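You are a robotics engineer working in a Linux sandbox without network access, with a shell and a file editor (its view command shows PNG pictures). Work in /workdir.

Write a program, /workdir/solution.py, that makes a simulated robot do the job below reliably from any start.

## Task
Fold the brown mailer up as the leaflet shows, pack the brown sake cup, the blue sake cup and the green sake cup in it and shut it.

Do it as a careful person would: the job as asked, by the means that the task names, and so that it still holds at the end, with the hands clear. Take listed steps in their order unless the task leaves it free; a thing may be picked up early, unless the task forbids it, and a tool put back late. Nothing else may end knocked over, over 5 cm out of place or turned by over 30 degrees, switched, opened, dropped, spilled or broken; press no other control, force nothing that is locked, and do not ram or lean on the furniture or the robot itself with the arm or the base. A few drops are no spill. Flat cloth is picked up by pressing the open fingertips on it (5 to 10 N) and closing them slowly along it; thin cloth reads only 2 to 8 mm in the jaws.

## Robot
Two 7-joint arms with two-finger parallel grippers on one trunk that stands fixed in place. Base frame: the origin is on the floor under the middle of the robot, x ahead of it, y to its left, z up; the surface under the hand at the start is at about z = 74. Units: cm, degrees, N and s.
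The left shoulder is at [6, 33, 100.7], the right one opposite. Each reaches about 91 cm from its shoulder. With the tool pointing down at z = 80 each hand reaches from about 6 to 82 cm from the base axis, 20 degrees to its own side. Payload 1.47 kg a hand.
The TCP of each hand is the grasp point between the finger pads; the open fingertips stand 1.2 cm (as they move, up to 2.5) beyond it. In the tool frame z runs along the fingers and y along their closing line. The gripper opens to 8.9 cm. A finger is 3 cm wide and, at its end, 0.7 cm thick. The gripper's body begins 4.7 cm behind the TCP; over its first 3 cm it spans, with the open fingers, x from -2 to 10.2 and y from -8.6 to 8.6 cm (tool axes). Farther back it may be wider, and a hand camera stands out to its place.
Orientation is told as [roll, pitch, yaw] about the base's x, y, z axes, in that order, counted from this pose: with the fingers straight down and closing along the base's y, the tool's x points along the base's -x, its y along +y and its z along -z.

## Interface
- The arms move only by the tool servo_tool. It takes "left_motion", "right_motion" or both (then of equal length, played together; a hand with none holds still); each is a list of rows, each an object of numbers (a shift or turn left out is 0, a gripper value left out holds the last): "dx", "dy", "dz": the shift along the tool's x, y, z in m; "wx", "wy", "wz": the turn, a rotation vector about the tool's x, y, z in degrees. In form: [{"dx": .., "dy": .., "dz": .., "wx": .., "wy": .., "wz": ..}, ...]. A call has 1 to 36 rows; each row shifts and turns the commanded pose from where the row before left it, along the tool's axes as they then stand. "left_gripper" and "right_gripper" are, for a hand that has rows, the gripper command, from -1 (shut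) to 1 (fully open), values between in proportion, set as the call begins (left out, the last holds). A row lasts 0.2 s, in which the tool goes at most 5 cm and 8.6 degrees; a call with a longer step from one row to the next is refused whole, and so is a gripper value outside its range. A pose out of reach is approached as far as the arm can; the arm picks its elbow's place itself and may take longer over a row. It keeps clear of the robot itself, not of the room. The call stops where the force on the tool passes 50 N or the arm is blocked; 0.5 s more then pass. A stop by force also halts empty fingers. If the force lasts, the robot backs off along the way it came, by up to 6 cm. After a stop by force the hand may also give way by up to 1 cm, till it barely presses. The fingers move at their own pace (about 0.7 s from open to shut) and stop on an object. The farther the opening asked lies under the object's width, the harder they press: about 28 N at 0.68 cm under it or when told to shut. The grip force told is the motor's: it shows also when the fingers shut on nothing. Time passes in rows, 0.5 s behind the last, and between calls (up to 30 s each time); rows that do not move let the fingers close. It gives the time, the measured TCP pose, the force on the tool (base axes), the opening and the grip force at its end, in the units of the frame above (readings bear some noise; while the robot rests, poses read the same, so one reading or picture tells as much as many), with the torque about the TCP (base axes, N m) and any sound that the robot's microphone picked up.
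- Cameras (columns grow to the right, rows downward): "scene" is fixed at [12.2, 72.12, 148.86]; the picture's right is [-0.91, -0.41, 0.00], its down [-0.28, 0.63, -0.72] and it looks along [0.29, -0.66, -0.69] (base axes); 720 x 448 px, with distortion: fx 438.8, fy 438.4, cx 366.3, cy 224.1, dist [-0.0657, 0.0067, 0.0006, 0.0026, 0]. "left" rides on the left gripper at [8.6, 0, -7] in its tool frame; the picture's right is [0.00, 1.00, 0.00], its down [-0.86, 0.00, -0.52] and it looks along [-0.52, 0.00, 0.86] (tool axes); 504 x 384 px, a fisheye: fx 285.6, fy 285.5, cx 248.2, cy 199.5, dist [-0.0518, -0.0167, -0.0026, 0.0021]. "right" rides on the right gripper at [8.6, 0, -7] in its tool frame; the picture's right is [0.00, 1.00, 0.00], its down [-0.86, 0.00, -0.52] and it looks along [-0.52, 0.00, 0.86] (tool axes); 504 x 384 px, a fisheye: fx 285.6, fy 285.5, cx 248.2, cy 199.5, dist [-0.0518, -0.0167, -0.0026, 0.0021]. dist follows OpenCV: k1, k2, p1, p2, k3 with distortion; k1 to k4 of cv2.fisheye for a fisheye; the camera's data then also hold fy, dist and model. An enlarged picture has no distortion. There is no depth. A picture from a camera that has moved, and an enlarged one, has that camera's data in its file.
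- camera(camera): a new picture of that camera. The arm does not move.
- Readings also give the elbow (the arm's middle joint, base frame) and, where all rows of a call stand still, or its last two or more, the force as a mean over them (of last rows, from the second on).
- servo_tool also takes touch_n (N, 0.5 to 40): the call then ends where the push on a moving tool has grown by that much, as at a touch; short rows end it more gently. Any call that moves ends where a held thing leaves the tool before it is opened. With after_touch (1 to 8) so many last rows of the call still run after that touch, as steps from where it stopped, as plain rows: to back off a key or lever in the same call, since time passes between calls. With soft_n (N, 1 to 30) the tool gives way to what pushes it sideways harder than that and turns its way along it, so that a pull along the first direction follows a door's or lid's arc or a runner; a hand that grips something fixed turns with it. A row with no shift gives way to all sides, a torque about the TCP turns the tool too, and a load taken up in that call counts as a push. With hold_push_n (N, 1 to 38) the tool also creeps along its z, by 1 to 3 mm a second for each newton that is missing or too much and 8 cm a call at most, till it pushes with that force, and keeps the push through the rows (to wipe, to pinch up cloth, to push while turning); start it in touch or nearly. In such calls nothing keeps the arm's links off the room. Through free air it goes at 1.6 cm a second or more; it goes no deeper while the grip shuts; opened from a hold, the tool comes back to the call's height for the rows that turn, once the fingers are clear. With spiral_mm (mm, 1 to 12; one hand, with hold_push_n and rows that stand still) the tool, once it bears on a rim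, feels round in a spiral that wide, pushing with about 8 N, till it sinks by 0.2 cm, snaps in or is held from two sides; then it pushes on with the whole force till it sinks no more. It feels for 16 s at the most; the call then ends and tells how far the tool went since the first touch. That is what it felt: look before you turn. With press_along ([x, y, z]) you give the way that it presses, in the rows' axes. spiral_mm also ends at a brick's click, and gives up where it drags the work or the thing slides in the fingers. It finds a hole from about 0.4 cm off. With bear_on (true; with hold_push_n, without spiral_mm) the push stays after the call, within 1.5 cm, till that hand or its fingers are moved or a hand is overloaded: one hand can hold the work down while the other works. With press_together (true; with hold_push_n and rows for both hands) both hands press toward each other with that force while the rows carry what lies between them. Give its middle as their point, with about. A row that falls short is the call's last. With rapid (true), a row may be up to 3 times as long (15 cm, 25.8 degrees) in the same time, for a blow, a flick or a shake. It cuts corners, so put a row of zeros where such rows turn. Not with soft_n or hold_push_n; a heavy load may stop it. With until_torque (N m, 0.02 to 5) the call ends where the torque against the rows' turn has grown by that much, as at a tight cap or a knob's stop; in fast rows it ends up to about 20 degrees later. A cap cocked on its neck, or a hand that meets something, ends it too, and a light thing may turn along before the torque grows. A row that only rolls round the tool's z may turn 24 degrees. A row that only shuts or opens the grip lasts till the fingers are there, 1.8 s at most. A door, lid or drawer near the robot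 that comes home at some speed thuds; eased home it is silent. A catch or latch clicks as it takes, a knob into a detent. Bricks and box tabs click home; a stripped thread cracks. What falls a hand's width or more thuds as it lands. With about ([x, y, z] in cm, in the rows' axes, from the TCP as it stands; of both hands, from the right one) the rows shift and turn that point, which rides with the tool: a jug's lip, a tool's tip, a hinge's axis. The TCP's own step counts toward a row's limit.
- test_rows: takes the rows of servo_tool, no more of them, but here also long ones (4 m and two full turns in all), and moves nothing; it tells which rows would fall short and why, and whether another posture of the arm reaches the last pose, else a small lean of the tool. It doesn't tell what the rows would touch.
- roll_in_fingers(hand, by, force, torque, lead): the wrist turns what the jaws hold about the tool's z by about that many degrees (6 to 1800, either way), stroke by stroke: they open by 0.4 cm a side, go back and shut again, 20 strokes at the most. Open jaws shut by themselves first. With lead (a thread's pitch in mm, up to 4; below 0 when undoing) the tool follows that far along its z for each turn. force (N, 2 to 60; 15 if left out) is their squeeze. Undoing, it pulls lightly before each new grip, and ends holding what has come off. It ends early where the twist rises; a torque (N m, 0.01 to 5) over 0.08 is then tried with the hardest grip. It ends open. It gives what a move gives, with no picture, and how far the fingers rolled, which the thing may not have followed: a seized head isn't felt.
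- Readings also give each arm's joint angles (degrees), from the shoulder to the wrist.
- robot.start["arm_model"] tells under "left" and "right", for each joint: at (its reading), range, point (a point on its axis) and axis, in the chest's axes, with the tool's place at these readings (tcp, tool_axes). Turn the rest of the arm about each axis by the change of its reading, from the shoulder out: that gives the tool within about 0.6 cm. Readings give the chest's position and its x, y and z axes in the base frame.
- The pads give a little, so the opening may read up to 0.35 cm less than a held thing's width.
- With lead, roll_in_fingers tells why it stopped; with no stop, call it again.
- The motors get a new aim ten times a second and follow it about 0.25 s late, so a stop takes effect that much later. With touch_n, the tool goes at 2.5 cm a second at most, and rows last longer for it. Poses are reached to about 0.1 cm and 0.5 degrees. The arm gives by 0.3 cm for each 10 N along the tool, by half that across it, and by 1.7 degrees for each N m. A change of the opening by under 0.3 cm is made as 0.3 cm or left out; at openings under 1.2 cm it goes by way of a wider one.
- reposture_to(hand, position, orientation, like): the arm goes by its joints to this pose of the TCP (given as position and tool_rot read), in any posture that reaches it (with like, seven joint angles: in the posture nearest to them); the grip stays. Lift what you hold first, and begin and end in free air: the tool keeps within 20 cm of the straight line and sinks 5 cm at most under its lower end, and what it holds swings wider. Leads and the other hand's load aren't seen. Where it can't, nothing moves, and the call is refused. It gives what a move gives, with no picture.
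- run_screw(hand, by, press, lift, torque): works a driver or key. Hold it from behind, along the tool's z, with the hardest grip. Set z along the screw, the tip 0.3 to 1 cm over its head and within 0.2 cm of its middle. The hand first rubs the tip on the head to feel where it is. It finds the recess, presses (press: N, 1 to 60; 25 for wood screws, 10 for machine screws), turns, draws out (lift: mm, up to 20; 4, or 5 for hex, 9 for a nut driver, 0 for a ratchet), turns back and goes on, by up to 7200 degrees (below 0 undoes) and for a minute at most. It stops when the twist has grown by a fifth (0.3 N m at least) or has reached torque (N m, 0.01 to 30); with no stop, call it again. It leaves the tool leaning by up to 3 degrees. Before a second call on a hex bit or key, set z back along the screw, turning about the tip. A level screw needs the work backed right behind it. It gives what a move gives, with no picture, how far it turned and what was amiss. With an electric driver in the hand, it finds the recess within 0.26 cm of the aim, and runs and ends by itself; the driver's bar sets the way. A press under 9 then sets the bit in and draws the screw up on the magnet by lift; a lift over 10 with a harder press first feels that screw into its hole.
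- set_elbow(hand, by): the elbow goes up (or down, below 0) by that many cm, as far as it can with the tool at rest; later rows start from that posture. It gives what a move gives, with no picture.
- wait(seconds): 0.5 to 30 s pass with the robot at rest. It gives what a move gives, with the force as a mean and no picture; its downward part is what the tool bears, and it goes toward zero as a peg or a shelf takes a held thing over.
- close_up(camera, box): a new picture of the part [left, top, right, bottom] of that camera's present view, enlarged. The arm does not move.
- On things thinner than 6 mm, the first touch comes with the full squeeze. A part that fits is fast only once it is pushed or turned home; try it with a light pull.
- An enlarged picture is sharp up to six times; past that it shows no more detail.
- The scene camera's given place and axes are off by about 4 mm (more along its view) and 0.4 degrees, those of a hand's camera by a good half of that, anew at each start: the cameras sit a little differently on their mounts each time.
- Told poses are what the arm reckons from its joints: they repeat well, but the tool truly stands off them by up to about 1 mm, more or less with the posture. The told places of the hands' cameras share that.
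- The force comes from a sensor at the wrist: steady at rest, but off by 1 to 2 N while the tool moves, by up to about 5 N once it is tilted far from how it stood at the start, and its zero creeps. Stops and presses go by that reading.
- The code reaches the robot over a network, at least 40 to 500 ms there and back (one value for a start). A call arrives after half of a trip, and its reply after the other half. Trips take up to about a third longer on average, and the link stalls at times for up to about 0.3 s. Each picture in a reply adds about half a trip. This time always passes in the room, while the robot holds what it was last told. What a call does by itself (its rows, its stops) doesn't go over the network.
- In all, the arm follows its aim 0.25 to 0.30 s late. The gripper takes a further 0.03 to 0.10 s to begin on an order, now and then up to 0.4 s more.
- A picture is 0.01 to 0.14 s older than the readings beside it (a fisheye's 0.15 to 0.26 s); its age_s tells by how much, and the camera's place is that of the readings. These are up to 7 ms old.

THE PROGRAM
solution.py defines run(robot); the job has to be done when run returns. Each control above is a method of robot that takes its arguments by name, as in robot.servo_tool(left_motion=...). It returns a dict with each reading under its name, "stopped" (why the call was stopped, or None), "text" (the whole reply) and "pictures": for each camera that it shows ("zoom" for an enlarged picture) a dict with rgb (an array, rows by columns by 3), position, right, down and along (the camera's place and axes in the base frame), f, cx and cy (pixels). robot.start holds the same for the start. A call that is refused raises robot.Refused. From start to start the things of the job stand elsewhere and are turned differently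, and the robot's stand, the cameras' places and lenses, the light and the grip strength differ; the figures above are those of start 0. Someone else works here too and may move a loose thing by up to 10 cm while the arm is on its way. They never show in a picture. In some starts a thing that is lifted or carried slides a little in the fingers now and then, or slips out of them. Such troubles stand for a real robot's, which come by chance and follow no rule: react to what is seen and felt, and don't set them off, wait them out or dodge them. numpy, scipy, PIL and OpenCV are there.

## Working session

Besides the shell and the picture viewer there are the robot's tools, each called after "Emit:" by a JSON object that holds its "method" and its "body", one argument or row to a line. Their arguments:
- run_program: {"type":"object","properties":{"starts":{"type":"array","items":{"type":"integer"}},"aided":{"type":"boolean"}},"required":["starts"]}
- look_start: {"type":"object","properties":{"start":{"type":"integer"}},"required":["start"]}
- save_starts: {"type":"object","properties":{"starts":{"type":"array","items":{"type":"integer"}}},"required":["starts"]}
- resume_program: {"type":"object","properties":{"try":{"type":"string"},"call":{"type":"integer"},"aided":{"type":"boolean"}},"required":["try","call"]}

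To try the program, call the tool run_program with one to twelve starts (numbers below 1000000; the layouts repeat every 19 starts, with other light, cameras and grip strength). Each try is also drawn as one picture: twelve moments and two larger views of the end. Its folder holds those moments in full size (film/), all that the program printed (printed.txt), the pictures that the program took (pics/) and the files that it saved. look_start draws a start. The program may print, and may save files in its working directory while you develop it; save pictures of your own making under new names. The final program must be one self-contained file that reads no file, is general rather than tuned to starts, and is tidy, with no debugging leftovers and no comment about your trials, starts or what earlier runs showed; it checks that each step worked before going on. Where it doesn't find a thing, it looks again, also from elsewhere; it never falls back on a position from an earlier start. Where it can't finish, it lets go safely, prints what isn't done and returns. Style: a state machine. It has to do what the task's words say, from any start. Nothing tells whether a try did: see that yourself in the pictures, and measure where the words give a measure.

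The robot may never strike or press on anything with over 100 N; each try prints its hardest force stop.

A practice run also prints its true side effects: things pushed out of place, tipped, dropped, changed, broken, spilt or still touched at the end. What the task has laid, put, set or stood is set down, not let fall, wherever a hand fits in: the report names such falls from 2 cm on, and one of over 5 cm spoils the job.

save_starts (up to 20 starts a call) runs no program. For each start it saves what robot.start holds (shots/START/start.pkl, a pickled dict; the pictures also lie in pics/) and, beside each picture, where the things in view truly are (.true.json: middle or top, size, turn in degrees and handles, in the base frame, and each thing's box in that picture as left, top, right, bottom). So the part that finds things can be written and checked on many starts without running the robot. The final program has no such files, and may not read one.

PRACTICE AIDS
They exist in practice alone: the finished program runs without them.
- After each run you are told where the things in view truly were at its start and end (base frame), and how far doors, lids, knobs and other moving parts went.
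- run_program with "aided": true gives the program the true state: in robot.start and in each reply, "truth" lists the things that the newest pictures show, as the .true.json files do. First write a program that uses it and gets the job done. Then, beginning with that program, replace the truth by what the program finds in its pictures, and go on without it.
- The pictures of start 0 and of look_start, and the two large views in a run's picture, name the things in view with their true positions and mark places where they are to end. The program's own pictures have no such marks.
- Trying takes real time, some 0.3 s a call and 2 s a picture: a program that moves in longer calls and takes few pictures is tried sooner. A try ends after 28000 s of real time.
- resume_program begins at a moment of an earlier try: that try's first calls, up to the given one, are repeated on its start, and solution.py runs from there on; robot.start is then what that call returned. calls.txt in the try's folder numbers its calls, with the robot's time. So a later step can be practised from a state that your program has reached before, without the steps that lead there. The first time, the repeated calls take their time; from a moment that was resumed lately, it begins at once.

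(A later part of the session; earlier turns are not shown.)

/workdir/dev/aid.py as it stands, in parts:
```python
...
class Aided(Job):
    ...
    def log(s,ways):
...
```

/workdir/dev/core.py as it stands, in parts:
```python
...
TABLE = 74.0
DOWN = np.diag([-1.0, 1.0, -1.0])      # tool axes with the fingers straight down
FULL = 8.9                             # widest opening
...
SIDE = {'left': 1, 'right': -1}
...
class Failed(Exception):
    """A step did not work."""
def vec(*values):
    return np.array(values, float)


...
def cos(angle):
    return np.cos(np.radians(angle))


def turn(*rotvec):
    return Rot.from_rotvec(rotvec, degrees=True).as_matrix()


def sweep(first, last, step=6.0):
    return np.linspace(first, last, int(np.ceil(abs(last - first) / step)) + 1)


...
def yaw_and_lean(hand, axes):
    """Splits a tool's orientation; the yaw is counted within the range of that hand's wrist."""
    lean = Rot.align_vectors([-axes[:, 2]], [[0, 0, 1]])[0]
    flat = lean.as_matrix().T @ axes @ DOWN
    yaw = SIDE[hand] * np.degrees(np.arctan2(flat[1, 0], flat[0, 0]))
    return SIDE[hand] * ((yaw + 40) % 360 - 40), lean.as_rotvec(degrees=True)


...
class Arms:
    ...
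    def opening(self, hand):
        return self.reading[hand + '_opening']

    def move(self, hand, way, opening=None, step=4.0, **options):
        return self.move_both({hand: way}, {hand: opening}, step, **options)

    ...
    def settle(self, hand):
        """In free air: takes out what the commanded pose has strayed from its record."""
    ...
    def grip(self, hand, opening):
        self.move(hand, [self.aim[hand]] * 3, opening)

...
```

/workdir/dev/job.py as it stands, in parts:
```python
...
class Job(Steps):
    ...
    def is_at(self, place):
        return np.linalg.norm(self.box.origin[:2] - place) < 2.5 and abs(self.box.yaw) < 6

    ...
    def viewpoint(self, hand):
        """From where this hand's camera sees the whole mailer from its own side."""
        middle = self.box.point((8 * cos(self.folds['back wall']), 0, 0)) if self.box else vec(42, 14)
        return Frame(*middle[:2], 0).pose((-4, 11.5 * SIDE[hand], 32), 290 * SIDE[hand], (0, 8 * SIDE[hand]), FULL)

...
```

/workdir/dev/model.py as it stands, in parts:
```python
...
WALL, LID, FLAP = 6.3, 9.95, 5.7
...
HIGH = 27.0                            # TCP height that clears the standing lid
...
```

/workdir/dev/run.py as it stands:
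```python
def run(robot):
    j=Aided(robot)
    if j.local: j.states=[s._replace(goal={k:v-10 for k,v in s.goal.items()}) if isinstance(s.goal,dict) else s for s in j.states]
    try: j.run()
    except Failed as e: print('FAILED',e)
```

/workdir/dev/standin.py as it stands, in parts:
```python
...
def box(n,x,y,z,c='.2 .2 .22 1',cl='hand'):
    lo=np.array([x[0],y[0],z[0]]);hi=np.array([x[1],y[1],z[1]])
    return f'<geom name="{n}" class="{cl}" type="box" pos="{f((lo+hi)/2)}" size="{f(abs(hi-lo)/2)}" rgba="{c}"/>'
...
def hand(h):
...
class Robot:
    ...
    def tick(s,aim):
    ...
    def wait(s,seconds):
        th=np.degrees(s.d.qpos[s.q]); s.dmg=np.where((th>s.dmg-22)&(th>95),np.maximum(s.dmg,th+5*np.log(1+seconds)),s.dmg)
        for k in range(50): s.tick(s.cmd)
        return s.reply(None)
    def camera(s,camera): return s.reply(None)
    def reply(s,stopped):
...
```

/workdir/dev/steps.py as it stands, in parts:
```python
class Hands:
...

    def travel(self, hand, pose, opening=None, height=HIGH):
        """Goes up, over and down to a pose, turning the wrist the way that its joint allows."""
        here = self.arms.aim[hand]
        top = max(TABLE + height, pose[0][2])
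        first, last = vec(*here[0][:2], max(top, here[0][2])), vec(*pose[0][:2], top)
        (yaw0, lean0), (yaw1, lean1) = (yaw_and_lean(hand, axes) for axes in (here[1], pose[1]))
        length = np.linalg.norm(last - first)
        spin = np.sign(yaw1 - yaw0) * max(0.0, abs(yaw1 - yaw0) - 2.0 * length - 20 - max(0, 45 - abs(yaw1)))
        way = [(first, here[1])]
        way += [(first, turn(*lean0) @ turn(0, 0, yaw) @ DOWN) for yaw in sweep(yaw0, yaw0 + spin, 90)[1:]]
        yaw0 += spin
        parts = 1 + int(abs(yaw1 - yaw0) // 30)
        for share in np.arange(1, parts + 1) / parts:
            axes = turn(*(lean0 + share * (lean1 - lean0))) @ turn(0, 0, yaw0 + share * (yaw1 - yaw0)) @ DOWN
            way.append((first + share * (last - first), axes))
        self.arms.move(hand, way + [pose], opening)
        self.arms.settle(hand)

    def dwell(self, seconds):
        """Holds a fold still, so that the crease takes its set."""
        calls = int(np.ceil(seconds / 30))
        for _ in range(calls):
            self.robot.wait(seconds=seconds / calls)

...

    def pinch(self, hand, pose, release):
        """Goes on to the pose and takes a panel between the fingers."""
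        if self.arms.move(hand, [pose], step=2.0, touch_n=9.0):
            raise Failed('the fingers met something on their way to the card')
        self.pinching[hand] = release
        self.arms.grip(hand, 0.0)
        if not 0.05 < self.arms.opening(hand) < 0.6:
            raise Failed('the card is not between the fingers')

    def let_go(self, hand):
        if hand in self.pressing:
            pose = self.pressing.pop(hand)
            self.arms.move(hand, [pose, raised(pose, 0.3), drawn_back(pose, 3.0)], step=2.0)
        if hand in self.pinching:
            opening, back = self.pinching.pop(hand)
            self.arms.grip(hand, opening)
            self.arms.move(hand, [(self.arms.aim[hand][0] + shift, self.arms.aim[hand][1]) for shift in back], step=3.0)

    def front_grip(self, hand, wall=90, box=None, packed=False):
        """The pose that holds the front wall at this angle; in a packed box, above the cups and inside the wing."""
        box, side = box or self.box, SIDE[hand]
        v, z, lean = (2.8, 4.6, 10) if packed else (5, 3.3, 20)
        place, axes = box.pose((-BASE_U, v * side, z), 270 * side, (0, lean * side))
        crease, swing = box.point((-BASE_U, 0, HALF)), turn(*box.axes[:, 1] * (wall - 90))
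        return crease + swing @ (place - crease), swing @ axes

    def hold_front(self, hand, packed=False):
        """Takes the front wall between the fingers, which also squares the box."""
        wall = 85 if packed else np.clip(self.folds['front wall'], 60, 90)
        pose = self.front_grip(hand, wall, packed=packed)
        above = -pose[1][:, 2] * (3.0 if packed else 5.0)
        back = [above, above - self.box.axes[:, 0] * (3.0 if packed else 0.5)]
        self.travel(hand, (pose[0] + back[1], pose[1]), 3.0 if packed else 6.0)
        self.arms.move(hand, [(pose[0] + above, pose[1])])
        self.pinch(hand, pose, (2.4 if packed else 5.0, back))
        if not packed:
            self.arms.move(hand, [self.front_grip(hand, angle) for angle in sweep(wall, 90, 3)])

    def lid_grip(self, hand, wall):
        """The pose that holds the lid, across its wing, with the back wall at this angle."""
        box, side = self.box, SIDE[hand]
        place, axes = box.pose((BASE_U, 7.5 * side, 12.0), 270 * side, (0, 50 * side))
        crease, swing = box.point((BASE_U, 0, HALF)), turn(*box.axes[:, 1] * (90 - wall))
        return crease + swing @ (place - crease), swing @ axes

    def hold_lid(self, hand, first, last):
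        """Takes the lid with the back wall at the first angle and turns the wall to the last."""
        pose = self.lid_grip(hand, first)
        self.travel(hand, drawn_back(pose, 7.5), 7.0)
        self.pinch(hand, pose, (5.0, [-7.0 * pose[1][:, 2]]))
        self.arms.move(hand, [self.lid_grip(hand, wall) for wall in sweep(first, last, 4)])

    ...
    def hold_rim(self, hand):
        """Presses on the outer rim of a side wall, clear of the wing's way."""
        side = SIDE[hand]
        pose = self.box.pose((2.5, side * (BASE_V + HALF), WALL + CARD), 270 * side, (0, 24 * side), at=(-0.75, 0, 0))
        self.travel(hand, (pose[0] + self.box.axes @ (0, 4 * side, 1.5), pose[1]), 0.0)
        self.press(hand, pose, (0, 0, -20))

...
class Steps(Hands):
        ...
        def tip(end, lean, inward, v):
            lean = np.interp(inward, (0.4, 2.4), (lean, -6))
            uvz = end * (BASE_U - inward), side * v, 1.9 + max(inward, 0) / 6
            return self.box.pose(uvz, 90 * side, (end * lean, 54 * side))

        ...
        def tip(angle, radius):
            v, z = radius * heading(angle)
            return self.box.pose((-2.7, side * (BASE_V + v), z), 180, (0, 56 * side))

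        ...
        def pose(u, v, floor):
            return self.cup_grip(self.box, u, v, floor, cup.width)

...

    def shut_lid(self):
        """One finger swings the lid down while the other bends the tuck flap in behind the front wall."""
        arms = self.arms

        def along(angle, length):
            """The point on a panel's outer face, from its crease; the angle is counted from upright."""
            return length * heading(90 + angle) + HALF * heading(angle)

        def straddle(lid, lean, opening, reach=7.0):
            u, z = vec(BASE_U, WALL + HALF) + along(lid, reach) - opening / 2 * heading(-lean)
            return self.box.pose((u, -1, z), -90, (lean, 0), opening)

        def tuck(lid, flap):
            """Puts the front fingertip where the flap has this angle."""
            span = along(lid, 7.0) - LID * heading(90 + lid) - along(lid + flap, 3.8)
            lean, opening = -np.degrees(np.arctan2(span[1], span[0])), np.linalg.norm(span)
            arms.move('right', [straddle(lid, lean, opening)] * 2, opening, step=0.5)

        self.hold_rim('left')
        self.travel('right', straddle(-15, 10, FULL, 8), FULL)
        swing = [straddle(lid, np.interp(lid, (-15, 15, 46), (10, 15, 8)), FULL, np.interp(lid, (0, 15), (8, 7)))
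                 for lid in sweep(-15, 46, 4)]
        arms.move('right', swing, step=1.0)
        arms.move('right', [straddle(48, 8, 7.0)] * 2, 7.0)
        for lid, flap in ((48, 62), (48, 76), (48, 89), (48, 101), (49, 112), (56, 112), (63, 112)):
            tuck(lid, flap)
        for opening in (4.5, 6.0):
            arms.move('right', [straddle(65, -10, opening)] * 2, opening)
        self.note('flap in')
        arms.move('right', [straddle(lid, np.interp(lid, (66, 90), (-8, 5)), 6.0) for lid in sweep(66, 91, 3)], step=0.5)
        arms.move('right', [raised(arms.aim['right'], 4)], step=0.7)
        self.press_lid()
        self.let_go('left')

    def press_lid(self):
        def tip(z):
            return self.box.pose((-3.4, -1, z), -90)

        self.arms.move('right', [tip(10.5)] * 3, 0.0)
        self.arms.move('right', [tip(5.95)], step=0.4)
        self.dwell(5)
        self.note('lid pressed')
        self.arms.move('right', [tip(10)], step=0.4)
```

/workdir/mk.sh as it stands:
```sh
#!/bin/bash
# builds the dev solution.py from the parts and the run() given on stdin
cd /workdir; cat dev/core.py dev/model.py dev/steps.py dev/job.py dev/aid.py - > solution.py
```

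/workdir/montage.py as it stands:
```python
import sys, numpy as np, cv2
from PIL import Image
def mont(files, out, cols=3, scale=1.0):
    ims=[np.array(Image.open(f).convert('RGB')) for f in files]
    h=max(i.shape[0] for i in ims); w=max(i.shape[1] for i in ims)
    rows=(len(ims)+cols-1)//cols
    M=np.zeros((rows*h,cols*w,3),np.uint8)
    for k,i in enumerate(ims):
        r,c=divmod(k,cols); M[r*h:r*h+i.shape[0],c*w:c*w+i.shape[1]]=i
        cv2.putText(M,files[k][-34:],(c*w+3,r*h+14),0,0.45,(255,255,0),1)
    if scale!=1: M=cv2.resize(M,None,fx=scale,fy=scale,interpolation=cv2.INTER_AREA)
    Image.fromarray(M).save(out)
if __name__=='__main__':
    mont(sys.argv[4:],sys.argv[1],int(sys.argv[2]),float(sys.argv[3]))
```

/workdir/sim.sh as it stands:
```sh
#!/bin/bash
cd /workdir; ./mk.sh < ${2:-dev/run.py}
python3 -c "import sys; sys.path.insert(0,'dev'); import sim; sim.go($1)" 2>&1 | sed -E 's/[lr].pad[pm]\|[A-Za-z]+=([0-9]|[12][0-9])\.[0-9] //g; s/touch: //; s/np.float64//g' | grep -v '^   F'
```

```bash
cd /workdir && python3 - <<'E'
s=open('dev/steps.py').read()
a=s.index("    def travel("); b=s.index("    def dwell(")
s=s[:a]+'''    def travel(self, hand, pose, opening=None, height=HIGH):
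        """Goes up, over and down to a pose. The wrist turns at the end that is farther from the other hand."""
        ends = [self.arms.aim[hand], pose]
        inward = SIDE[hand] * (ends[0][0][1] - pose[0][1]) > 0
        outer, inner = ends if inward else ends[::-1]
        (yaw0, lean0), (yaw1, lean1) = (yaw_and_lean(hand, axes) for _, axes in (outer, inner))
        first, last = (vec(*place[:2], max(place[2], TABLE + height)) for place, _ in (outer, inner))
        middle = np.clip(45 * SIDE[hand], *sorted((yaw0, yaw1))) if abs(yaw1) < 45 else yaw1
        way = [(first, turn(*lean0) @ turn(0, 0, yaw) @ DOWN) for yaw in sweep(yaw0, middle, 90)]
        for share in (0.5, 1.0):
            axes = turn(*(lean0 + share * (lean1 - lean0))) @ turn(0, 0, middle + share * (yaw1 - middle)) @ DOWN
            way.append((first + share * (last - first), axes))
        self.arms.move(hand, (way if inward else way[::-1]) + [pose], opening)
        self.arms.settle(hand)

'''+s[b:]
a=s.index("    def hold_front("); b=s.index("    def lid_grip(")
s=s[:a]+'''    def hold_front(self, hand, packed=False):
        """Takes the front wall between the fingers, which also squares the box."""
        place, axes = self.front_grip(hand, 85 if packed else 90, packed=packed)
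        ahead = -self.box.axes[:, 0]
        sag = 0.0 if packed else np.clip(WALL * cos(self.folds['front wall']) - 1.0, 0, 2.0)
        above = -axes[:, 2] * (3.0 if packed else 5.0) + sag * ahead
        clear = above + ahead * (3.0 if packed else 0.0)
        self.travel(hand, (place + clear, axes), 3.0 if packed else 6.0)
        way = [(place + shift, axes) for shift in (above, sag * ahead, 0)]
        self.pinch(hand, way, 2.4 if packed else 5.0, [above, clear])

'''+s[b:]
a=s.index("    def pinch("); b=s.index("    def let_go(")
s=s[:a]+'''    def pinch(self, hand, way, release, retreat):
        """Goes this way and takes a panel between the fingers. The opening and the shifts to leave by are kept."""
        if self.arms.move(hand, way, step=2.0, touch_n=9.0):
            raise Failed('the fingers met something on their way to the card')
        self.pinching[hand] = release, retreat
        self.arms.grip(hand, 0.0)
        if not 0.05 < self.arms.opening(hand) < 0.6:
            raise Failed('the card is not between the fingers')

'''+s[b:]
s=s.replace("self.pinch(hand, pose, (5.0, [-7.0 * pose[1][:, 2]]))","self.pinch(hand, [pose], 5.0, [-7.0 * pose[1][:, 2]])")
open('dev/steps.py','w').write(s)
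s=open('dev/job.py').read()
s=s.replace("pose((-4, 11.5 * SIDE[hand], 32), 290 * SIDE[hand], (0, 8 * SIDE[hand]), FULL)","pose((-2, 16 * SIDE[hand], 30), 270 * SIDE[hand], (0, 14 * SIDE[hand]), FULL)").replace("< 2.5 and abs(self.box.yaw) < 6","< 2.0 and abs(self.box.yaw) < 5")
open('dev/job.py','w').write(s)
s=open('dev/standin.py').read()
s=s.replace("(th>s.dmg-22)&(th>95)","(th>s.dmg-25)&(th>85)").replace("for k in range(50): s.tick(s.cmd)\n        return s.reply(None)","for k in range(50): s.tick(s.cmd)\n        return s.reply(None)")
open('dev/standin.py','w').write(s)
E
grep -n "def wait" -A3 dev/standin.py | head; time ./sim.sh "ctr=(34,17),yaw=15,views=None" | cut -c1-200
```

```text
178:    def wait(s,seconds):
179-        th=np.degrees(s.d.qpos[s.q]); s.dmg=np.where((th>s.dmg-25)&(th>85),np.maximum(s.dmg,th+5*np.log(1+seconds)),s.dmg)
180-        for k in range(50): s.tick(s.cmd)
181-        return s.reply(None)
S 10s (34.0 17.0 15) 
    | gap 10.0 Fmax 0  
S 25s (35.5 16.4 0) 
   | gap 10.0 Fmax 16  
S 78s (35.5 16.4 0) f=74
   | gap 1.9 Fmax 25 t63 l[37 16  1] r[31 19  6] 
S 123s (35.5 16.3 0) f=71 flap=26
   | gap 1.6 Fmax 25 t112 l[62 17  6] r[50 14  2] {'lJ7': 6}
S 164s (34.6 16.4 3) b=68
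   l.ribm|tuck=3.9 | gap 5.4 Fmax 21  FAR l 61 
S 178s (42.1 19.8 0) f=74 b=54
   r.padp|f=32.4 | gap 10.0 Fmax 8  
S 213s (42.3 19.6 1) Lfe=77 Lbe=70 flap=23 b=62
   l.ribm|Lfe=1.8 l.ribp|Lbe=9.5 | gap 10.0 Fmax 10  
S 248s (42.5 19.8 0) Rfe=78 Rbe=70
   r.ribp|Rfe=1.8 r.ribm|Rbe=10.9 | gap 10.0 Fmax 10  
S 279s (42.6 20.0 -0) b=59 Rout=40
   r.ribm|Rin=1.7 | gap 10.0 Fmax 9  
   heard: click
S 325s (42.2 20.1 0) Rfe=88 f=63 Rbe=89 b=84 Rin=77 Rtop=73 Rout=87
   r.ribp|Rin=2.3 r.linkp|Rin=3.2 r.padm|Rout=32.2 r.padm|Rtop=32.6 | gap 9.3 Fmax 31  
Trouble with "raise the left outer wall": the card is not between the fingers
S 338s (44.7 19.9 3) f=69 b=76 Rtop=62
   r.padm|f=31.8 | gap 10.0 Fmax 10  
Trouble with "raise the left outer wall": the card is not between the fingers
S 350s (46.9 19.9 8) f=76 Lbe=67 b=73 Rtop=60
   r.padm|f=58.7 | gap 10.0 Fmax 9  
S 365s (46.1 5.5 1) Lfe=75 Rin=82
   | gap 10.0 Fmax 2  
Not done: raise the left outer wall; lock the left inner wall; pack the green cup; pack the blue cup; pack the brown cup; fold the tuck flap; fold the right wing; fold the left wing; shut the lid
real	1m1.751s
user	0m58.495s
sys	0m0.163s
```

```bash
cd /workdir && python3 - <<'E'
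s=open('dev/standin.py').read()
s=s.replace("th=np.degrees(s.d.qpos[s.q]); s.dmg=np.where((th>s.dmg-25)&(th>85),np.maximum(s.dmg,th+5*np.log(1+seconds)),s.dmg)","th=s.d.qpos[s.q]; r=s.m.qpos_spring[s.q]; s.m.qpos_spring[s.q]=r+(th-r>.6)*(th-r)*.03*np.log(1+seconds)")
open('dev/standin.py','w').write(s)
E
time ./sim.sh "ctr=(34,17),yaw=15,views=None" | cut -c1-200 | tail -n +5
```

```text
S 78s (35.5 16.4 0) f=86
   | gap 1.9 Fmax 25 t63 l[37 16  1] r[31 19  6] 
S 123s (35.5 16.3 0) f=83 flap=26
   | gap 1.6 Fmax 25 t112 l[62 17  6] r[50 14  2] {'lJ7': 6}
S 164s (34.6 16.4 3) b=83
   l.ribm|tuck=4.0 | gap 5.4 Fmax 17  FAR l 61 
S 178s (42.0 19.9 0) f=87 b=72
   r.padp|f=32.6 | gap 10.0 Fmax 8  
S 212s (42.0 19.8 0) Lfe=83 Lbe=75 flap=23
   r.padp|f=30.6 l.ribm|Lfe=1.9 l.ribp|Lbe=1.9 l.body|Llidw=3.6 | gap 10.0 Fmax 8  
S 247s (42.0 19.9 0) Rfe=83 Rbe=75
   r.ribp|Rfe=1.9 r.ribm|Rbe=1.9 r.body|Rlidw=3.5 | gap 10.0 Fmax 5  
S 277s (42.0 20.0 0) Rout=47
   r.ribm|Rin=1.4 | gap 10.0 Fmax 3  
   heard: click
S 322s (41.7 20.0 0) Rfe=89 Rbe=89 b=87 Rin=88 Rtop=93 Rout=89
   r.ribp|Rin=2.3 r.linkp|Rin=3.2 r.padp|Rin=32.5 r.padm|Rout=32.0 | gap 9.3 Fmax 25  
S 337s (46.0 6.0 0) f=89
   | gap 10.0 Fmax 1  
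S 367s (46.0 6.0 0) Lfe=86 Lbe=81 Lout=46 Rtop=89
   l.ribp|Lin=1.9 | gap 10.0 Fmax 3  
   heard: click
S 410s (46.0 5.9 0) Lfe=89 Lbe=89 Lin=88 Ltop=92 Lout=89
   l.ribm|Lin=2.1 l.linkm|Lin=3.4 l.padm|Lin=33.7 l.padp|Lout=30.3 | gap 3.8 Fmax 25  
S 423s (42.0 7.0 0) f=85
   | gap 10.0 Fmax 1  
S 451s (42.0 7.0 0) 
   | gap 9.6 Fmax 6  NEAR r 21 
S 478s (42.0 7.0 0) Ltop=90
   | gap 6.0 Fmax 4  
S 505s (42.0 7.0 0) 
   r.linkm|Rin=0.1 | gap 10.0 Fmax 6  
S 530s (41.7 7.2 0) flap=80
   r.ribp|tuck=1.9 | gap 5.5 Fmax 7  
S 568s (41.5 7.4 0) Rw=92
   r.ribm|Rlidw=2.4 | gap 10.0 Fmax 4  
S 604s (41.5 7.3 0) flap=76 Lw=93
   l.ribp|Llidw=2.8 r.body|tuck=1.6 | gap 8.4 Fmax 6  
S 643s (41.4 6.9 -0) flap=99 lid=71 b=90
   | gap 1.6 Fmax 17 t615 l[44 19  8] r[39  6 14] 
S 682s (41.3 6.4 -1) flap=95 Rw=89 lid=81
   | gap 1.6 Fmax 17 t654 l[44 19  8] r[39  6 15] 
real	1m56.568s
user	1m50.823s
sys	0m0.134s
```

```bash
cd /workdir && python3 - <<'E'
s=open('dev/steps.py').read()
a=s.index("    def shut_lid(self):")
s=s[:a]+'''    def shut_lid(self):
        self.hold_rim('left')
        if self.folds['lid'] < 65:
            self.tuck_lid()
        self.press_lid()
        self.let_go('left')

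'''+s[a:].replace("def shut_lid","def tuck_lid").replace("        self.hold_rim('left')\n","").replace("        self.press_lid()\n        self.let_go('left')\n","").replace("        self.arms.move('right', [tip(10.5)] * 3, 0.0)\n","        self.travel('right', tip(11.0), 0.0, height=13)\n")
open('dev/steps.py','w').write(s)
E
./mk.sh < dev/run.py; python3 -m py_compile solution.py && echo ok
```

```text
ok
```

Emit:
{"method": "run_program", "body": {
  "starts": [1,22,52,73],
  "aided": true
}}

```text
start 1: the program ran to its end; ended at 420 s after 133 calls; force stops 0; side effects: none; picture: runs/035_start1/film.png
truly, at the start (base frame, cm): brown mailer middle [35.0, 20.1, 74.1], turned -78.0 degrees; sake cup middle [46.4, -19.7, 76.8], turned -91.0 degrees; brown mailer inside top [35.4, 20.2, 74.3], turned -78.0 degrees; sake cup middle [37.9, -19.5, 76.8], turned -91.0 degrees; sake cup middle [29.4, -19.4, 76.8], turned -91.0 degrees; order board middle [37.9, -19.5, 74.4], turned -91.0 degrees; brown mailer back wall middle [43.1, 21.8, 74.1], turned to -0.0 degrees (shut 90.0, open 0.0); brown mailer lid middle [51.1, 23.4, 74.1], turned to -0.0 degrees (shut 90.0, open 0.0); brown mailer right back ear middle [45.4, 10.2, 74.1], turned to 0.0 degrees (shut 90.0, open 0.0); brown mailer left back ear middle [40.6, 33.2, 74.1], turned to 0.0 degrees (shut 90.0, open 0.0); brown mailer left lid wing middle [48.8, 34.2, 74.1], turned to 0.0 degrees (shut 90.0, open 0.0); brown mailer right lid wing middle [53.3, 12.7, 74.1], turned to 0.0 degrees (shut 90.0, open 0.0); brown mailer right inner wall middle [39.1, 0.6, 74.1], turned to -0.0 degrees (shut 90.0, open 0.0); brown mailer tuck flap middle [58.7, 25.0, 74.1], turned to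 -0.0 degrees (shut 90.0, open 0.0); brown mailer right outer wall middle [37.6, 7.3, 74.1], turned to -0.0 degrees (shut 90.0, open 0.0); brown mailer left outer wall middle [32.3, 32.8, 74.1], turned to -0.0 degrees (shut 90.0, open 0.0)
truly, at the end (base frame, cm): brown mailer middle [37.1, 16.4, 74.2], turned -91.0 degrees; sake cup middle [46.4, -19.7, 76.8], turned -91.0 degrees; brown mailer inside top [37.5, 16.4, 74.3], turned -91.0 degrees; sake cup middle [37.9, -19.5, 76.8], turned -91.0 degrees; sake cup middle [29.4, -19.4, 76.8], turned -91.0 degrees; brown mailer left front ear middle [31.8, 28.3, 77.1], turned to -1.1 degrees (shut 90.0, open 0.0); brown mailer right front ear middle [31.3, 4.8, 77.1], turned to -1.1 degrees (shut 90.0, open 0.0); brown mailer right back ear middle [45.0, 4.4, 74.2], turned to 0.0 degrees (shut 90.0, open 0.0); brown mailer left back ear middle [45.6, 27.9, 74.2], turned to 0.0 degrees (shut 90.0, open 0.0); brown mailer left wall top middle [37.5, 32.9, 74.2], turned to 0.0 degrees (shut 90.0, open 0.0); brown mailer right wall top middle [36.7, -0.1, 74.2], turned to 0.0 degrees (shut 90.0, open 0.0); brown mailer left outer wall middle [37.4, 29.4, 74.2], turned to -0.0 degrees (shut 90.0, open 0.0); brown mailer right outer wall middle [36.8, 3.4, 74.2], turned to -0.0 degrees (shut 90.0, open 0.0); brown mailer left inner wall middle [37.6, 36.3, 74.2], turned to 0.0 degrees (shut 90.0, open 0.0); brown mailer right inner wall middle [36.7, -3.5, 74.2], turned to 0.0 degrees (shut 90.0, open 0.0); brown mailer right lid wing middle [53.3, 5.0, 74.2], turned to 0.0 degrees (shut 90.0, open 0.0)
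truly, parts that move: brown mailer back wall turns from 90 (shut) to 0 (open) degrees: -0 at the start, -0 to -0 on the way, -0 at the end; brown mailer lid turns from 90 (shut) to 0 (open) degrees: -0 at the start, -0 to -0 on the way, 0 at the end; brown mailer right back ear turns from 90 (shut) to 0 (open) degrees: 0 at the start, 0 to 0 on the way, 0 at the end; brown mailer left back ear turns from 90 (shut) to 0 (open) degrees: 0 at the start, 0 to 0 on the way, 0 at the end; brown mailer left lid wing turns from 90 (shut) to 0 (open) degrees: 0 at the start, 0 to 0 on the way, 0 at the end; brown mailer right lid wing turns from 90 (shut) to 0 (open) degrees: 0 at the start, 0 to 0 on the way, 0 at the end; brown mailer right inner wall turns from 90 (shut) to 0 (open) degrees: -0 at the start, -0 to -0 on the way, 0 at the end; brown mailer tuck flap turns from 90 (shut) to 0 (open) degrees: -0 at the start, -0 to -0 on the way, -0 at the end
S 11s (35.0 20.1 12) 
S 32s (35.6 16.7 1) 
S 142s (35.5 16.7 1) 
  r 165.7 [-6.9  2.8  2.2] F [-3. -0.  0.] e5.8/0 o 0.0 
  r 176.2 [-7.8  2.8  2.2] F [-1.  0.  0.] e4.9/0 o 0.0 
   lift 1 False False
  r 185.4 [-7.2  2.8  2. ] F [-5. -0.  0.] e5.6/1 o 0.0 
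   lift 2 True False
  r 196.0 [-7.9  2.8  2.1] F [-3. -0.  0.] e4.9/0 o 0.0 
   lift 3 True True
  r 208.9 [-7.3  2.8  5. ] F [-1.  0.  0.] e4.5/17 o 0.0 
  r 256.1 [-7.3  2.8  5. ] F [-2. -0.  0.] e4.5/0 o 0.0 
  r 267.6 [ 10.3 -15.5  28.4] F [-0.  0. -0.] e4.6/0 o 0.0 
S 271s (37.1 16.7 -1) 
S 290s (35.5 16.4 0) 
  r 314.5 [-7.   2.9  2.1] F [-3. -0. -0.] e5.7/0 o 0.0 
  r 325.1 [-7.8  2.7  2.2] F [-1. -0.  0.] e4.9/0 o 0.0 
   lift 1 False False
  r 334.3 [-7.3  2.9  2.2] F [-4. -1.  0.] e5.5/1 o 0.0 
   lift 2 True False
  r 344.8 [-8.   2.8  2.1] F [-3. -0. -1.] e4.8/0 o 0.0 
   lift 3 True True
  r 357.5 [-7.3  2.8  4.9] F [-2. -0. -0.] e4.4/17 o 0.0 
  r 404.7 [-7.2  2.8  5. ] F [-1.  0.  1.] e4.6/0 o 0.0 
  r 416.2 [ 10.5 -15.7  28.4] F [-0.  1.  0.] e4.5/0 o 0.0 
S 419s (37.1 16.4 -1) 
Not done: fold up the front wall; lift the tuck flap; fold up the back wall; fold in the left ears; fold in the right ears; raise the right outer wall; lock the right inner wall; raise the left outer wall; lock the left inner wall; pack the green cup; pack the blue cup; pack the brown cup; fold the tuck flap; fold the right wing; fold the left wing; shut the lid

start 22: the program ran to its end; ended at 393 s after 123 calls; force stops 0; side effects: none; picture: runs/035_start22/film.png
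truly, at the start (base frame, cm): brown mailer middle [36.3, 18.4, 74.1], turned -118.0 degrees; sake cup middle [44.1, -20.6, 76.8], turned -86.0 degrees; brown mailer inside top [36.6, 18.2, 74.3], turned -118.0 degrees; sake cup middle [35.6, -21.2, 76.8], turned -86.0 degrees; sake cup middle [27.1, -21.8, 76.8], turned -86.0 degrees; order board middle [35.6, -21.2, 74.4], turned -86.0 degrees; brown mailer left back ear middle [49.0, 25.0, 74.1], turned to 0.0 degrees (shut 90.0, open 0.0); brown mailer back wall middle [43.6, 14.5, 74.1], turned to -0.0 degrees (shut 90.0, open 0.0); brown mailer left outer wall middle [42.4, 29.9, 74.1], turned to -0.0 degrees (shut 90.0, open 0.0); brown mailer left lid wing middle [56.0, 20.4, 74.1], turned to 0.0 degrees (shut 90.0, open 0.0); brown mailer lid middle [50.8, 10.7, 74.1], turned to -0.0 degrees (shut 90.0, open 0.0); brown mailer left wall top middle [44.0, 33.0, 74.1], turned to -0.0 degrees (shut 90.0, open 0.0); brown mailer left inner wall middle [45.6, 36.0, 74.1], turned to -0.0 degrees (shut 90.0, open 0.0); brown mailer left front ear middle [34.6, 32.6, 74.1], turned to -0.0 degrees (shut 90.0, open 0.0); brown mailer right lid wing middle [45.6, 1.0, 74.1], turned to 0.0 degrees (shut 90.0, open 0.0); brown mailer front wall middle [29.0, 22.3, 74.1], turned to 0.0 degrees (shut 90.0, open 0.0)
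truly, at the end (base frame, cm): brown mailer middle [36.0, 17.4, 74.2], turned -94.0 degrees; sake cup middle [44.1, -20.6, 76.8], turned -86.0 degrees; brown mailer inside top [36.4, 17.4, 74.3], turned -94.0 degrees; sake cup middle [35.6, -21.2, 76.8], turned -86.0 degrees; sake cup middle [27.1, -21.8, 76.8], turned -86.0 degrees; brown mailer left front ear middle [31.3, 29.5, 77.1], turned to -1.1 degrees (shut 90.0, open 0.0); brown mailer right back ear middle [43.4, 5.1, 74.2], turned to 0.0 degrees (shut 90.0, open 0.0); brown mailer left back ear middle [45.0, 28.6, 74.2], turned to 0.0 degrees (shut 90.0, open 0.0); brown mailer right front ear middle [29.7, 6.0, 77.1], turned to -1.1 degrees (shut 90.0, open 0.0); brown mailer left wall top middle [37.2, 33.8, 74.2], turned to -0.0 degrees (shut 90.0, open 0.0); brown mailer left outer wall middle [36.9, 30.4, 74.2], turned to -0.0 degrees (shut 90.0, open 0.0); brown mailer left inner wall middle [37.4, 37.2, 74.2], turned to -0.0 degrees (shut 90.0, open 0.0); brown mailer right wall top middle [34.9, 0.9, 74.2], turned to -0.0 degrees (shut 90.0, open 0.0); brown mailer right outer wall middle [35.2, 4.4, 74.2], turned to -0.0 degrees (shut 90.0, open 0.0); brown mailer right inner wall middle [34.7, -2.4, 74.2], turned to -0.0 degrees (shut 90.0, open 0.0); brown mailer right lid wing middle [51.7, 5.3, 74.2], turned to 0.0 degrees (shut 90.0, open 0.0)
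truly, parts that move: brown mailer left back ear turns from 90 (shut) to 0 (open) degrees: 0 at the start, 0 to 0 on the way, 0 at the end; brown mailer back wall turns from 90 (shut) to 0 (open) degrees: -0 at the start, -0 to -0 on the way, -0 at the end; brown mailer left outer wall turns from 90 (shut) to 0 (open) degrees: -0 at the start, -0 to -0 on the way, -0 at the end; brown mailer left lid wing turns from 90 (shut) to 0 (open) degrees: 0 at the start, 0 to 0 on the way, -0 at the end; brown mailer lid turns from 90 (shut) to 0 (open) degrees: -0 at the start, -0 to -0 on the way, 0 at the end; brown mailer left wall top turns from 90 (shut) to 0 (open) degrees: -0 at the start, -0 to -0 on the way, -0 at the end; brown mailer left inner wall turns from 90 (shut) to 0 (open) degrees: -0 at the start, -0 to -0 on the way, -0 at the end; brown mailer left front ear turns from 90 (shut) to 0 (open) degrees: -0 at the start, -9.5 to -0 on the way, -1.1 at the end
S 10s (36.3 18.4 -28) 
S 33s (34.9 17.4 -3) 
S 143s (34.9 17.4 -3) 
  r 167.2 [-7.1  2.8  2.3] F [-2.  1. -0.] e5.7/1 o 0.0 
  r 177.6 [-8.5  2.7  2.1] F [-0.  0. -1.] e4.3/0 o 0.0 
   lift 1 False False
  r 186.2 [-7.4  2.8  2.1] F [-5.  0. -1.] e5.4/0 o 0.0 
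   lift 2 True False
  r 196.2 [-7.9  2.8  2.2] F [-4.  0. -0.] e4.9/0 o 0.0 
   lift 3 True True
  r 207.7 [-8.3  2.8  4.8] F [-1.  0. -0.] e5.3/17 o 0.0 
  r 254.8 [-8.3  2.8  4.8] F [-1. -0.  0.] e3.6/0 o 0.0 
  r 266.6 [ 10.3 -15.7  28.2] F [-0.  0.  0.] e3.5/0 o 0.0 
S 269s (35.6 17.4 -3) 
  r 292.6 [-7.9  2.7  2.2] F [-1. -0.  0.] e4.9/0 o 0.0 
   lift 0 False False
  r 301.3 [-8.4  2.8  2.2] F [-1.  0. -0.] e4.4/0 o 0.0 
   lift 1 False False
  r 309.7 [-7.3  2.8  2.2] F [-4. -1. -0.] e5.4/0 o 0.0 
   lift 2 True False
  r 319.6 [-8.2  2.9  2.1] F [-3.  0. -0.] e4.5/0 o 0.0 
   lift 3 True True
  r 331.1 [-8.5  2.8  4.7] F [-1. -0.  0.] e5.4/17 o 0.0 
  r 378.1 [-8.5  2.8  4.7] F [-1.  0. -0.] e3.3/0 o 0.0 
  r 389.7 [ 10.2 -15.7  28.1] F [-0.  0. -0.] e3.5/0 o 0.0 
S 392s (36.0 17.4 -4) 
Not done: fold up the front wall; lift the tuck flap; fold up the back wall; fold in the left ears; fold in the right ears; raise the right outer wall; lock the right inner wall; raise the left outer wall; lock the left inner wall; pack the green cup; pack the blue cup; pack the brown cup; fold the tuck flap; fold the right wing; fold the left wing; shut the lid

start 52: the program ran to its end; ended at 326 s after 115 calls; force stops 0; side effects: cup box is still touched; cup box front is still touched; picture: runs/035_start52/film.png
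truly, at the start (base frame, cm): brown mailer middle [30.3, 17.7, 74.1], turned -101.0 degrees; sake cup middle [46.7, -20.0, 76.8], turned -87.0 degrees; brown mailer inside top [30.7, 17.6, 74.3], turned -101.0 degrees; sake cup middle [38.2, -20.4, 76.8], turned -87.0 degrees; sake cup middle [29.7, -20.8, 76.8], turned -87.0 degrees; brown mailer tuck flap middle [54.1, 13.1, 74.1], turned to -0.0 degrees (shut 90.0, open 0.0); brown mailer left lid wing middle [48.6, 25.4, 74.1], turned to 0.0 degrees (shut 90.0, open 0.0); mailer leaflet middle [78.0, 15.1, 87.3], turned -77.0 degrees; brown mailer lid middle [46.5, 14.6, 74.1], turned to -0.0 degrees (shut 90.0, open 0.0); brown mailer left back ear middle [40.6, 27.7, 74.1], turned to 0.0 degrees (shut 90.0, open 0.0); brown mailer back wall middle [38.5, 16.1, 74.1], turned to -0.0 degrees (shut 90.0, open 0.0); order board middle [38.2, -20.4, 74.4], turned -87.0 degrees; brown mailer right lid wing middle [44.3, 3.8, 74.1], turned to 0.0 degrees (shut 90.0, open 0.0); brown mailer left outer wall middle [32.8, 30.5, 74.1], turned to -0.0 degrees (shut 90.0, open 0.0); brown mailer left wall top middle [33.5, 33.9, 74.1], turned to -0.0 degrees (shut 90.0, open 0.0); brown mailer right back ear middle [36.1, 4.6, 74.1], turned to 0.0 degrees (shut 90.0, open 0.0)
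truly, at the end (base frame, cm): brown mailer middle [35.2, 17.4, 74.1], turned -93.0 degrees; sake cup middle [46.7, -20.0, 76.8], turned -87.0 degrees; brown mailer inside top [35.6, 17.4, 74.3], turned -93.0 degrees; sake cup middle [38.2, -20.4, 76.8], turned -87.0 degrees; sake cup middle [29.7, -20.8, 76.8], turned -87.0 degrees; brown mailer front wall middle [31.1, 17.6, 77.1], turned to 109.5 degrees (shut 90.0, open 0.0); brown mailer back wall middle [43.5, 16.9, 74.1], turned to 0.0 degrees (shut 90.0, open 0.0); brown mailer left front ear middle [31.7, 29.4, 77.0], turned to -1.2 degrees (shut 90.0, open 0.0); brown mailer right front ear middle [30.3, 5.9, 77.0], turned to -1.2 degrees (shut 90.0, open 0.0); brown mailer left outer wall middle [36.0, 30.4, 74.1], turned to 0.0 degrees (shut 90.0, open 0.0); brown mailer right outer wall middle [34.5, 4.4, 74.1], turned to 0.0 degrees (shut 90.0, open 0.0); brown mailer right back ear middle [42.7, 5.2, 74.2], turned to 0.0 degrees (shut 90.0, open 0.0); brown mailer left back ear middle [44.0, 28.6, 74.2], turned to 0.0 degrees (shut 90.0, open 0.0); brown mailer lid middle [51.6, 16.4, 74.1], turned to -0.0 degrees (shut 90.0, open 0.0); brown mailer left wall top middle [36.2, 33.8, 74.2], turned to -0.0 degrees (shut 90.0, open 0.0); brown mailer right wall top middle [34.3, 0.9, 74.2], turned to 0.0 degrees (shut 90.0, open 0.0)
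truly, parts that move: brown mailer tuck flap turns from 90 (shut) to 0 (open) degrees: -0 at the start, -0 to -0 on the way, 0 at the end; brown mailer left lid wing turns from 90 (shut) to 0 (open) degrees: 0 at the start, 0 to 0 on the way, -0 at the end; brown mailer lid turns from 90 (shut) to 0 (open) degrees: -0 at the start, -0 to -0 on the way, -0 at the end; brown mailer left back ear turns from 90 (shut) to 0 (open) degrees: 0 at the start, 0 to 0 on the way, 0 at the end; brown mailer back wall turns from 90 (shut) to 0 (open) degrees: -0 at the start, -0 to -0 on the way, 0 at the end; brown mailer right lid wing turns from 90 (shut) to 0 (open) degrees: 0 at the start, 0 to 0 on the way, 0 at the end; brown mailer left outer wall turns from 90 (shut) to 0 (open) degrees: -0 at the start, -0 to -0 on the way, 0 at the end; brown mailer left wall top turns from 90 (shut) to 0 (open) degrees: -0 at the start, -0 to -0 on the way, -0 at the end
S 10s (30.3 17.7 -11) 
S 31s (34.9 17.4 -3) 
S 141s (34.9 17.4 -3) 
  r 163.1 [-7.   2.9  2.3] F [-2.  1.  0.] e5.7/0 o 0.0 
  r 173.3 [-8.3  2.9  2.2] F [-0. -0.  0.] e4.4/0 o 0.0 
   lift 1 False False
  r 181.7 [-7.4  2.8  2.2] F [-4.  0. -0.] e5.3/0 o 0.0 
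   lift 2 True False
  r 191.7 [-7.9  2.7  2.2] F [-4. -0.  0.] e4.9/1 o 0.0 
   lift 3 True True
  r 204.5 [-8.6  2.8  4.8] F [-1.  0.  0.] e5.6/17 o 0.0 
  r 251.4 [-8.6  2.7  4.8] F [-1. -0.  1.] e3.2/0 o 0.0 
  r 263.0 [ 10.  -15.9  28.1] F [-0.  1.  0.] e3.2/0 o 0.0 
S 266s (35.2 17.4 -3) 
  r 287.8 [-7.1  2.8  2.3] F [-2.  1.  0.] e5.7/0 o 0.0 
  r 297.9 [-8.5  2.8  2.3] F [0. 0. 1.] e4.2/0 o 0.0 
   lift 1 False False
  r 306.5 [-7.1  3.   2.2] F [-4.  1.  0.] e5.6/1 o 0.0 
   lift 2 True False
  r 316.7 [-8.3  2.8  2.2] F [-3. -0.  0.] e4.5/0 o 0.0 
   lift 3 True True
  r 321.3 [-6.8  2.9  3.5] F [-2.  1.  1.] e8.3/0 o 0.0 
  r 322.3 [-6.9  2.8  3.5] F [-1.  1.  2.] e7.8/0 o 0.0 
  r 323.1 [-7.1  2.8  3.4] F [-1.  0.  2.] e7.6/0 o 0.0 
  r 323.9 [-7.3  2.8  3.4] F [-1.  1.  2.] e7.4/0 o 0.0 
Trouble with "fold up the front wall": the right hand does not reach its place
  r 324.7 [-7.3  2.8  3.4] F [-2.  1.  2.] e34.8/94 o 0.0 
  r 325.5 [-7.2  2.7  3.5] F [-2.  1.  0.] e34.6/93 o 0.0 
  r 326.3 [-7.2  2.7  3.6] F [-2.  1.  0.] e34.6/93 o 0.0 
FAILED the right hand does not reach its place

start 73: the program ran to its end; ended at 402 s after 119 calls; force stops 0; side effects: none; picture: runs/035_start73/film.png
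truly, at the start (base frame, cm): brown mailer middle [39.1, 15.5, 74.1], turned -121.0 degrees; sake cup middle [49.3, -20.5, 76.8], turned -91.0 degrees; brown mailer inside top [39.4, 15.3, 74.3], turned -121.0 degrees; sake cup middle [40.8, -20.4, 76.8], turned -91.0 degrees; sake cup middle [32.3, -20.3, 76.8], turned -91.0 degrees; brown mailer back wall middle [46.2, 11.2, 74.1], turned to -0.0 degrees (shut 90.0, open 0.0); brown mailer left back ear middle [52.1, 21.4, 74.1], turned to 0.0 degrees (shut 90.0, open 0.0); brown mailer left outer wall middle [45.7, 26.7, 74.1], turned to -0.0 degrees (shut 90.0, open 0.0); brown mailer front wall middle [32.0, 19.7, 74.1], turned to 0.0 degrees (shut 90.0, open 0.0); brown mailer left wall top middle [47.5, 29.7, 74.1], turned to -0.0 degrees (shut 90.0, open 0.0); brown mailer left front ear middle [38.1, 29.8, 74.1], turned to -0.0 degrees (shut 90.0, open 0.0); brown mailer lid middle [53.2, 7.1, 74.1], turned to -0.0 degrees (shut 90.0, open 0.0); brown mailer left lid wing middle [58.8, 16.5, 74.1], turned to 0.0 degrees (shut 90.0, open 0.0); brown mailer right back ear middle [40.1, 1.2, 74.1], turned to 0.0 degrees (shut 90.0, open 0.0); brown mailer right outer wall middle [32.4, 4.3, 74.1], turned to -0.0 degrees (shut 90.0, open 0.0); brown mailer left inner wall middle [49.2, 32.6, 74.1], turned to -0.0 degrees (shut 90.0, open 0.0)
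truly, at the end (base frame, cm): brown mailer middle [35.5, 15.4, 74.2], turned -91.0 degrees; sake cup middle [49.3, -20.5, 76.8], turned -91.0 degrees; brown mailer inside top [35.9, 15.4, 74.3], turned -91.0 degrees; sake cup middle [40.8, -20.4, 76.8], turned -91.0 degrees; sake cup middle [32.3, -20.3, 76.8], turned -91.0 degrees; brown mailer left back ear middle [43.9, 27.0, 74.2], turned to 0.0 degrees (shut 90.0, open 0.0); brown mailer right back ear middle [43.5, 3.5, 74.2], turned to 0.0 degrees (shut 90.0, open 0.0); brown mailer left front ear middle [29.7, 27.1, 77.2], turned to -22.4 degrees (shut 90.0, open 0.0); brown mailer left wall top middle [35.8, 31.8, 74.2], turned to 0.0 degrees (shut 90.0, open 0.0); brown mailer right front ear middle [29.3, 3.9, 77.2], turned to -22.4 degrees (shut 90.0, open 0.0); brown mailer left outer wall middle [35.8, 28.4, 74.2], turned to 0.0 degrees (shut 90.0, open 0.0); brown mailer left inner wall middle [35.9, 35.2, 74.2], turned to -0.0 degrees (shut 90.0, open 0.0); brown mailer right wall top middle [35.2, -1.1, 74.2], turned to -0.0 degrees (shut 90.0, open 0.0); brown mailer right lid wing middle [51.8, 4.1, 74.2], turned to 0.0 degrees (shut 90.0, open 0.0); brown mailer left lid wing middle [52.2, 26.1, 74.2], turned to 0.0 degrees (shut 90.0, open 0.0); brown mailer right outer wall middle [35.3, 2.4, 74.2], turned to 0.0 degrees (shut 90.0, open 0.0)
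truly, parts that move: brown mailer back wall turns from 90 (shut) to 0 (open) degrees: -0 at the start, -0 to -0 on the way, 0 at the end; brown mailer left back ear turns from 90 (shut) to 0 (open) degrees: 0 at the start, 0 to 0 on the way, 0 at the end; brown mailer left outer wall turns from 90 (shut) to 0 (open) degrees: -0 at the start, -0 to -0 on the way, 0 at the end; brown mailer front wall turns from 90 (shut) to 0 (open) degrees: 0 at the start, 0 to 150.3 on the way, 89.9 at the end; brown mailer left wall top turns from 90 (shut) to 0 (open) degrees: -0 at the start, -0 to -0 on the way, 0 at the end; brown mailer left front ear turns from 90 (shut) to 0 (open) degrees: -0 at the start, -42.1 to -0 on the way, -22.4 at the end; brown mailer lid turns from 90 (shut) to 0 (open) degrees: -0 at the start, -0 to -0 on the way, -0 at the end; brown mailer left lid wing turns from 90 (shut) to 0 (open) degrees: 0 at the start, 0 to 0 on the way, 0 at the end
S 10s (39.1 15.5 -31) 
S 34s (35.6 15.4 -1) 
S 143s (35.6 15.4 -1) 
  r 165.1 [-8.1  2.8  2.2] F [-1.  0.  0.] e4.7/0 o 0.0 
   lift 0 False False
  r 173.9 [-7.9  2.9  2.3] F [-1. -0.  1.] e4.8/0 o 0.0 
S 253s (35.6 15.4 -1) Lfe=-10 Rfe=-10
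  r 276.5 [-8.4  2.8  2.2] F [-1. -0.  0.] e4.4/0 o 0.0 
   lift 0 False False
  r 286.0 [-8.9  2.8  2.1] F [-0.  0.  0.] e3.8/0 o 0.0 
   lift 1 False False
  r 294.8 [-7.3  2.9  2.2] F [-4. -0. -0.] e5.5/0 o 0.0 
   lift 2 True False
  r 304.8 [-8.5  2.8  2.3] F [-2. -0.  1.] e4.3/0 o 0.0 
   lift 3 False False
  r 313.6 [-7.9  2.8  2.2] F [-4. -0.  0.] e4.9/1 o 0.0 
   lift 4 True False
  r 323.8 [-8.8  2.9  2.1] F [-4. -0. -0.] e4.0/0 o 0.0 
   lift 5 True True
S 402s (35.5 15.4 -1) Lfe=-22 Rfe=-22
Not done: fold up the front wall; lift the tuck flap; fold up the back wall; fold in the left ears; fold in the right ears; raise the right outer wall; lock the right inner wall; raise the left outer wall; lock the left inner wall; pack the green cup; pack the blue cup; pack the brown cup; fold the tuck flap; fold the right wing; fold the left wing; shut the lid
```

```bash
cd /workdir
ls runs/035_start52 runs/035_start52/pics | head -30; python3 montage.py tmp/m.png 2 0.9 $(ls runs/035_start52/pics/*{left,right}.png | sort | sed -n '5,8p')
```

```text
runs/035_start52:
calls.txt
film
film.png
looks.pkl
pics
printed.txt
solution.py

runs/035_start52/pics:
000_left.json
000_left.png
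000_right.json
000_right.png
000_scene.json
000_scene.png
005_left.json
005_left.png
006_right.json
006_right.png
018_left.json
018_left.png
019_right.json
019_right.png
057_left.json
057_left.png
058_right.json
058_right.png
105_left.json
105_left.png
```

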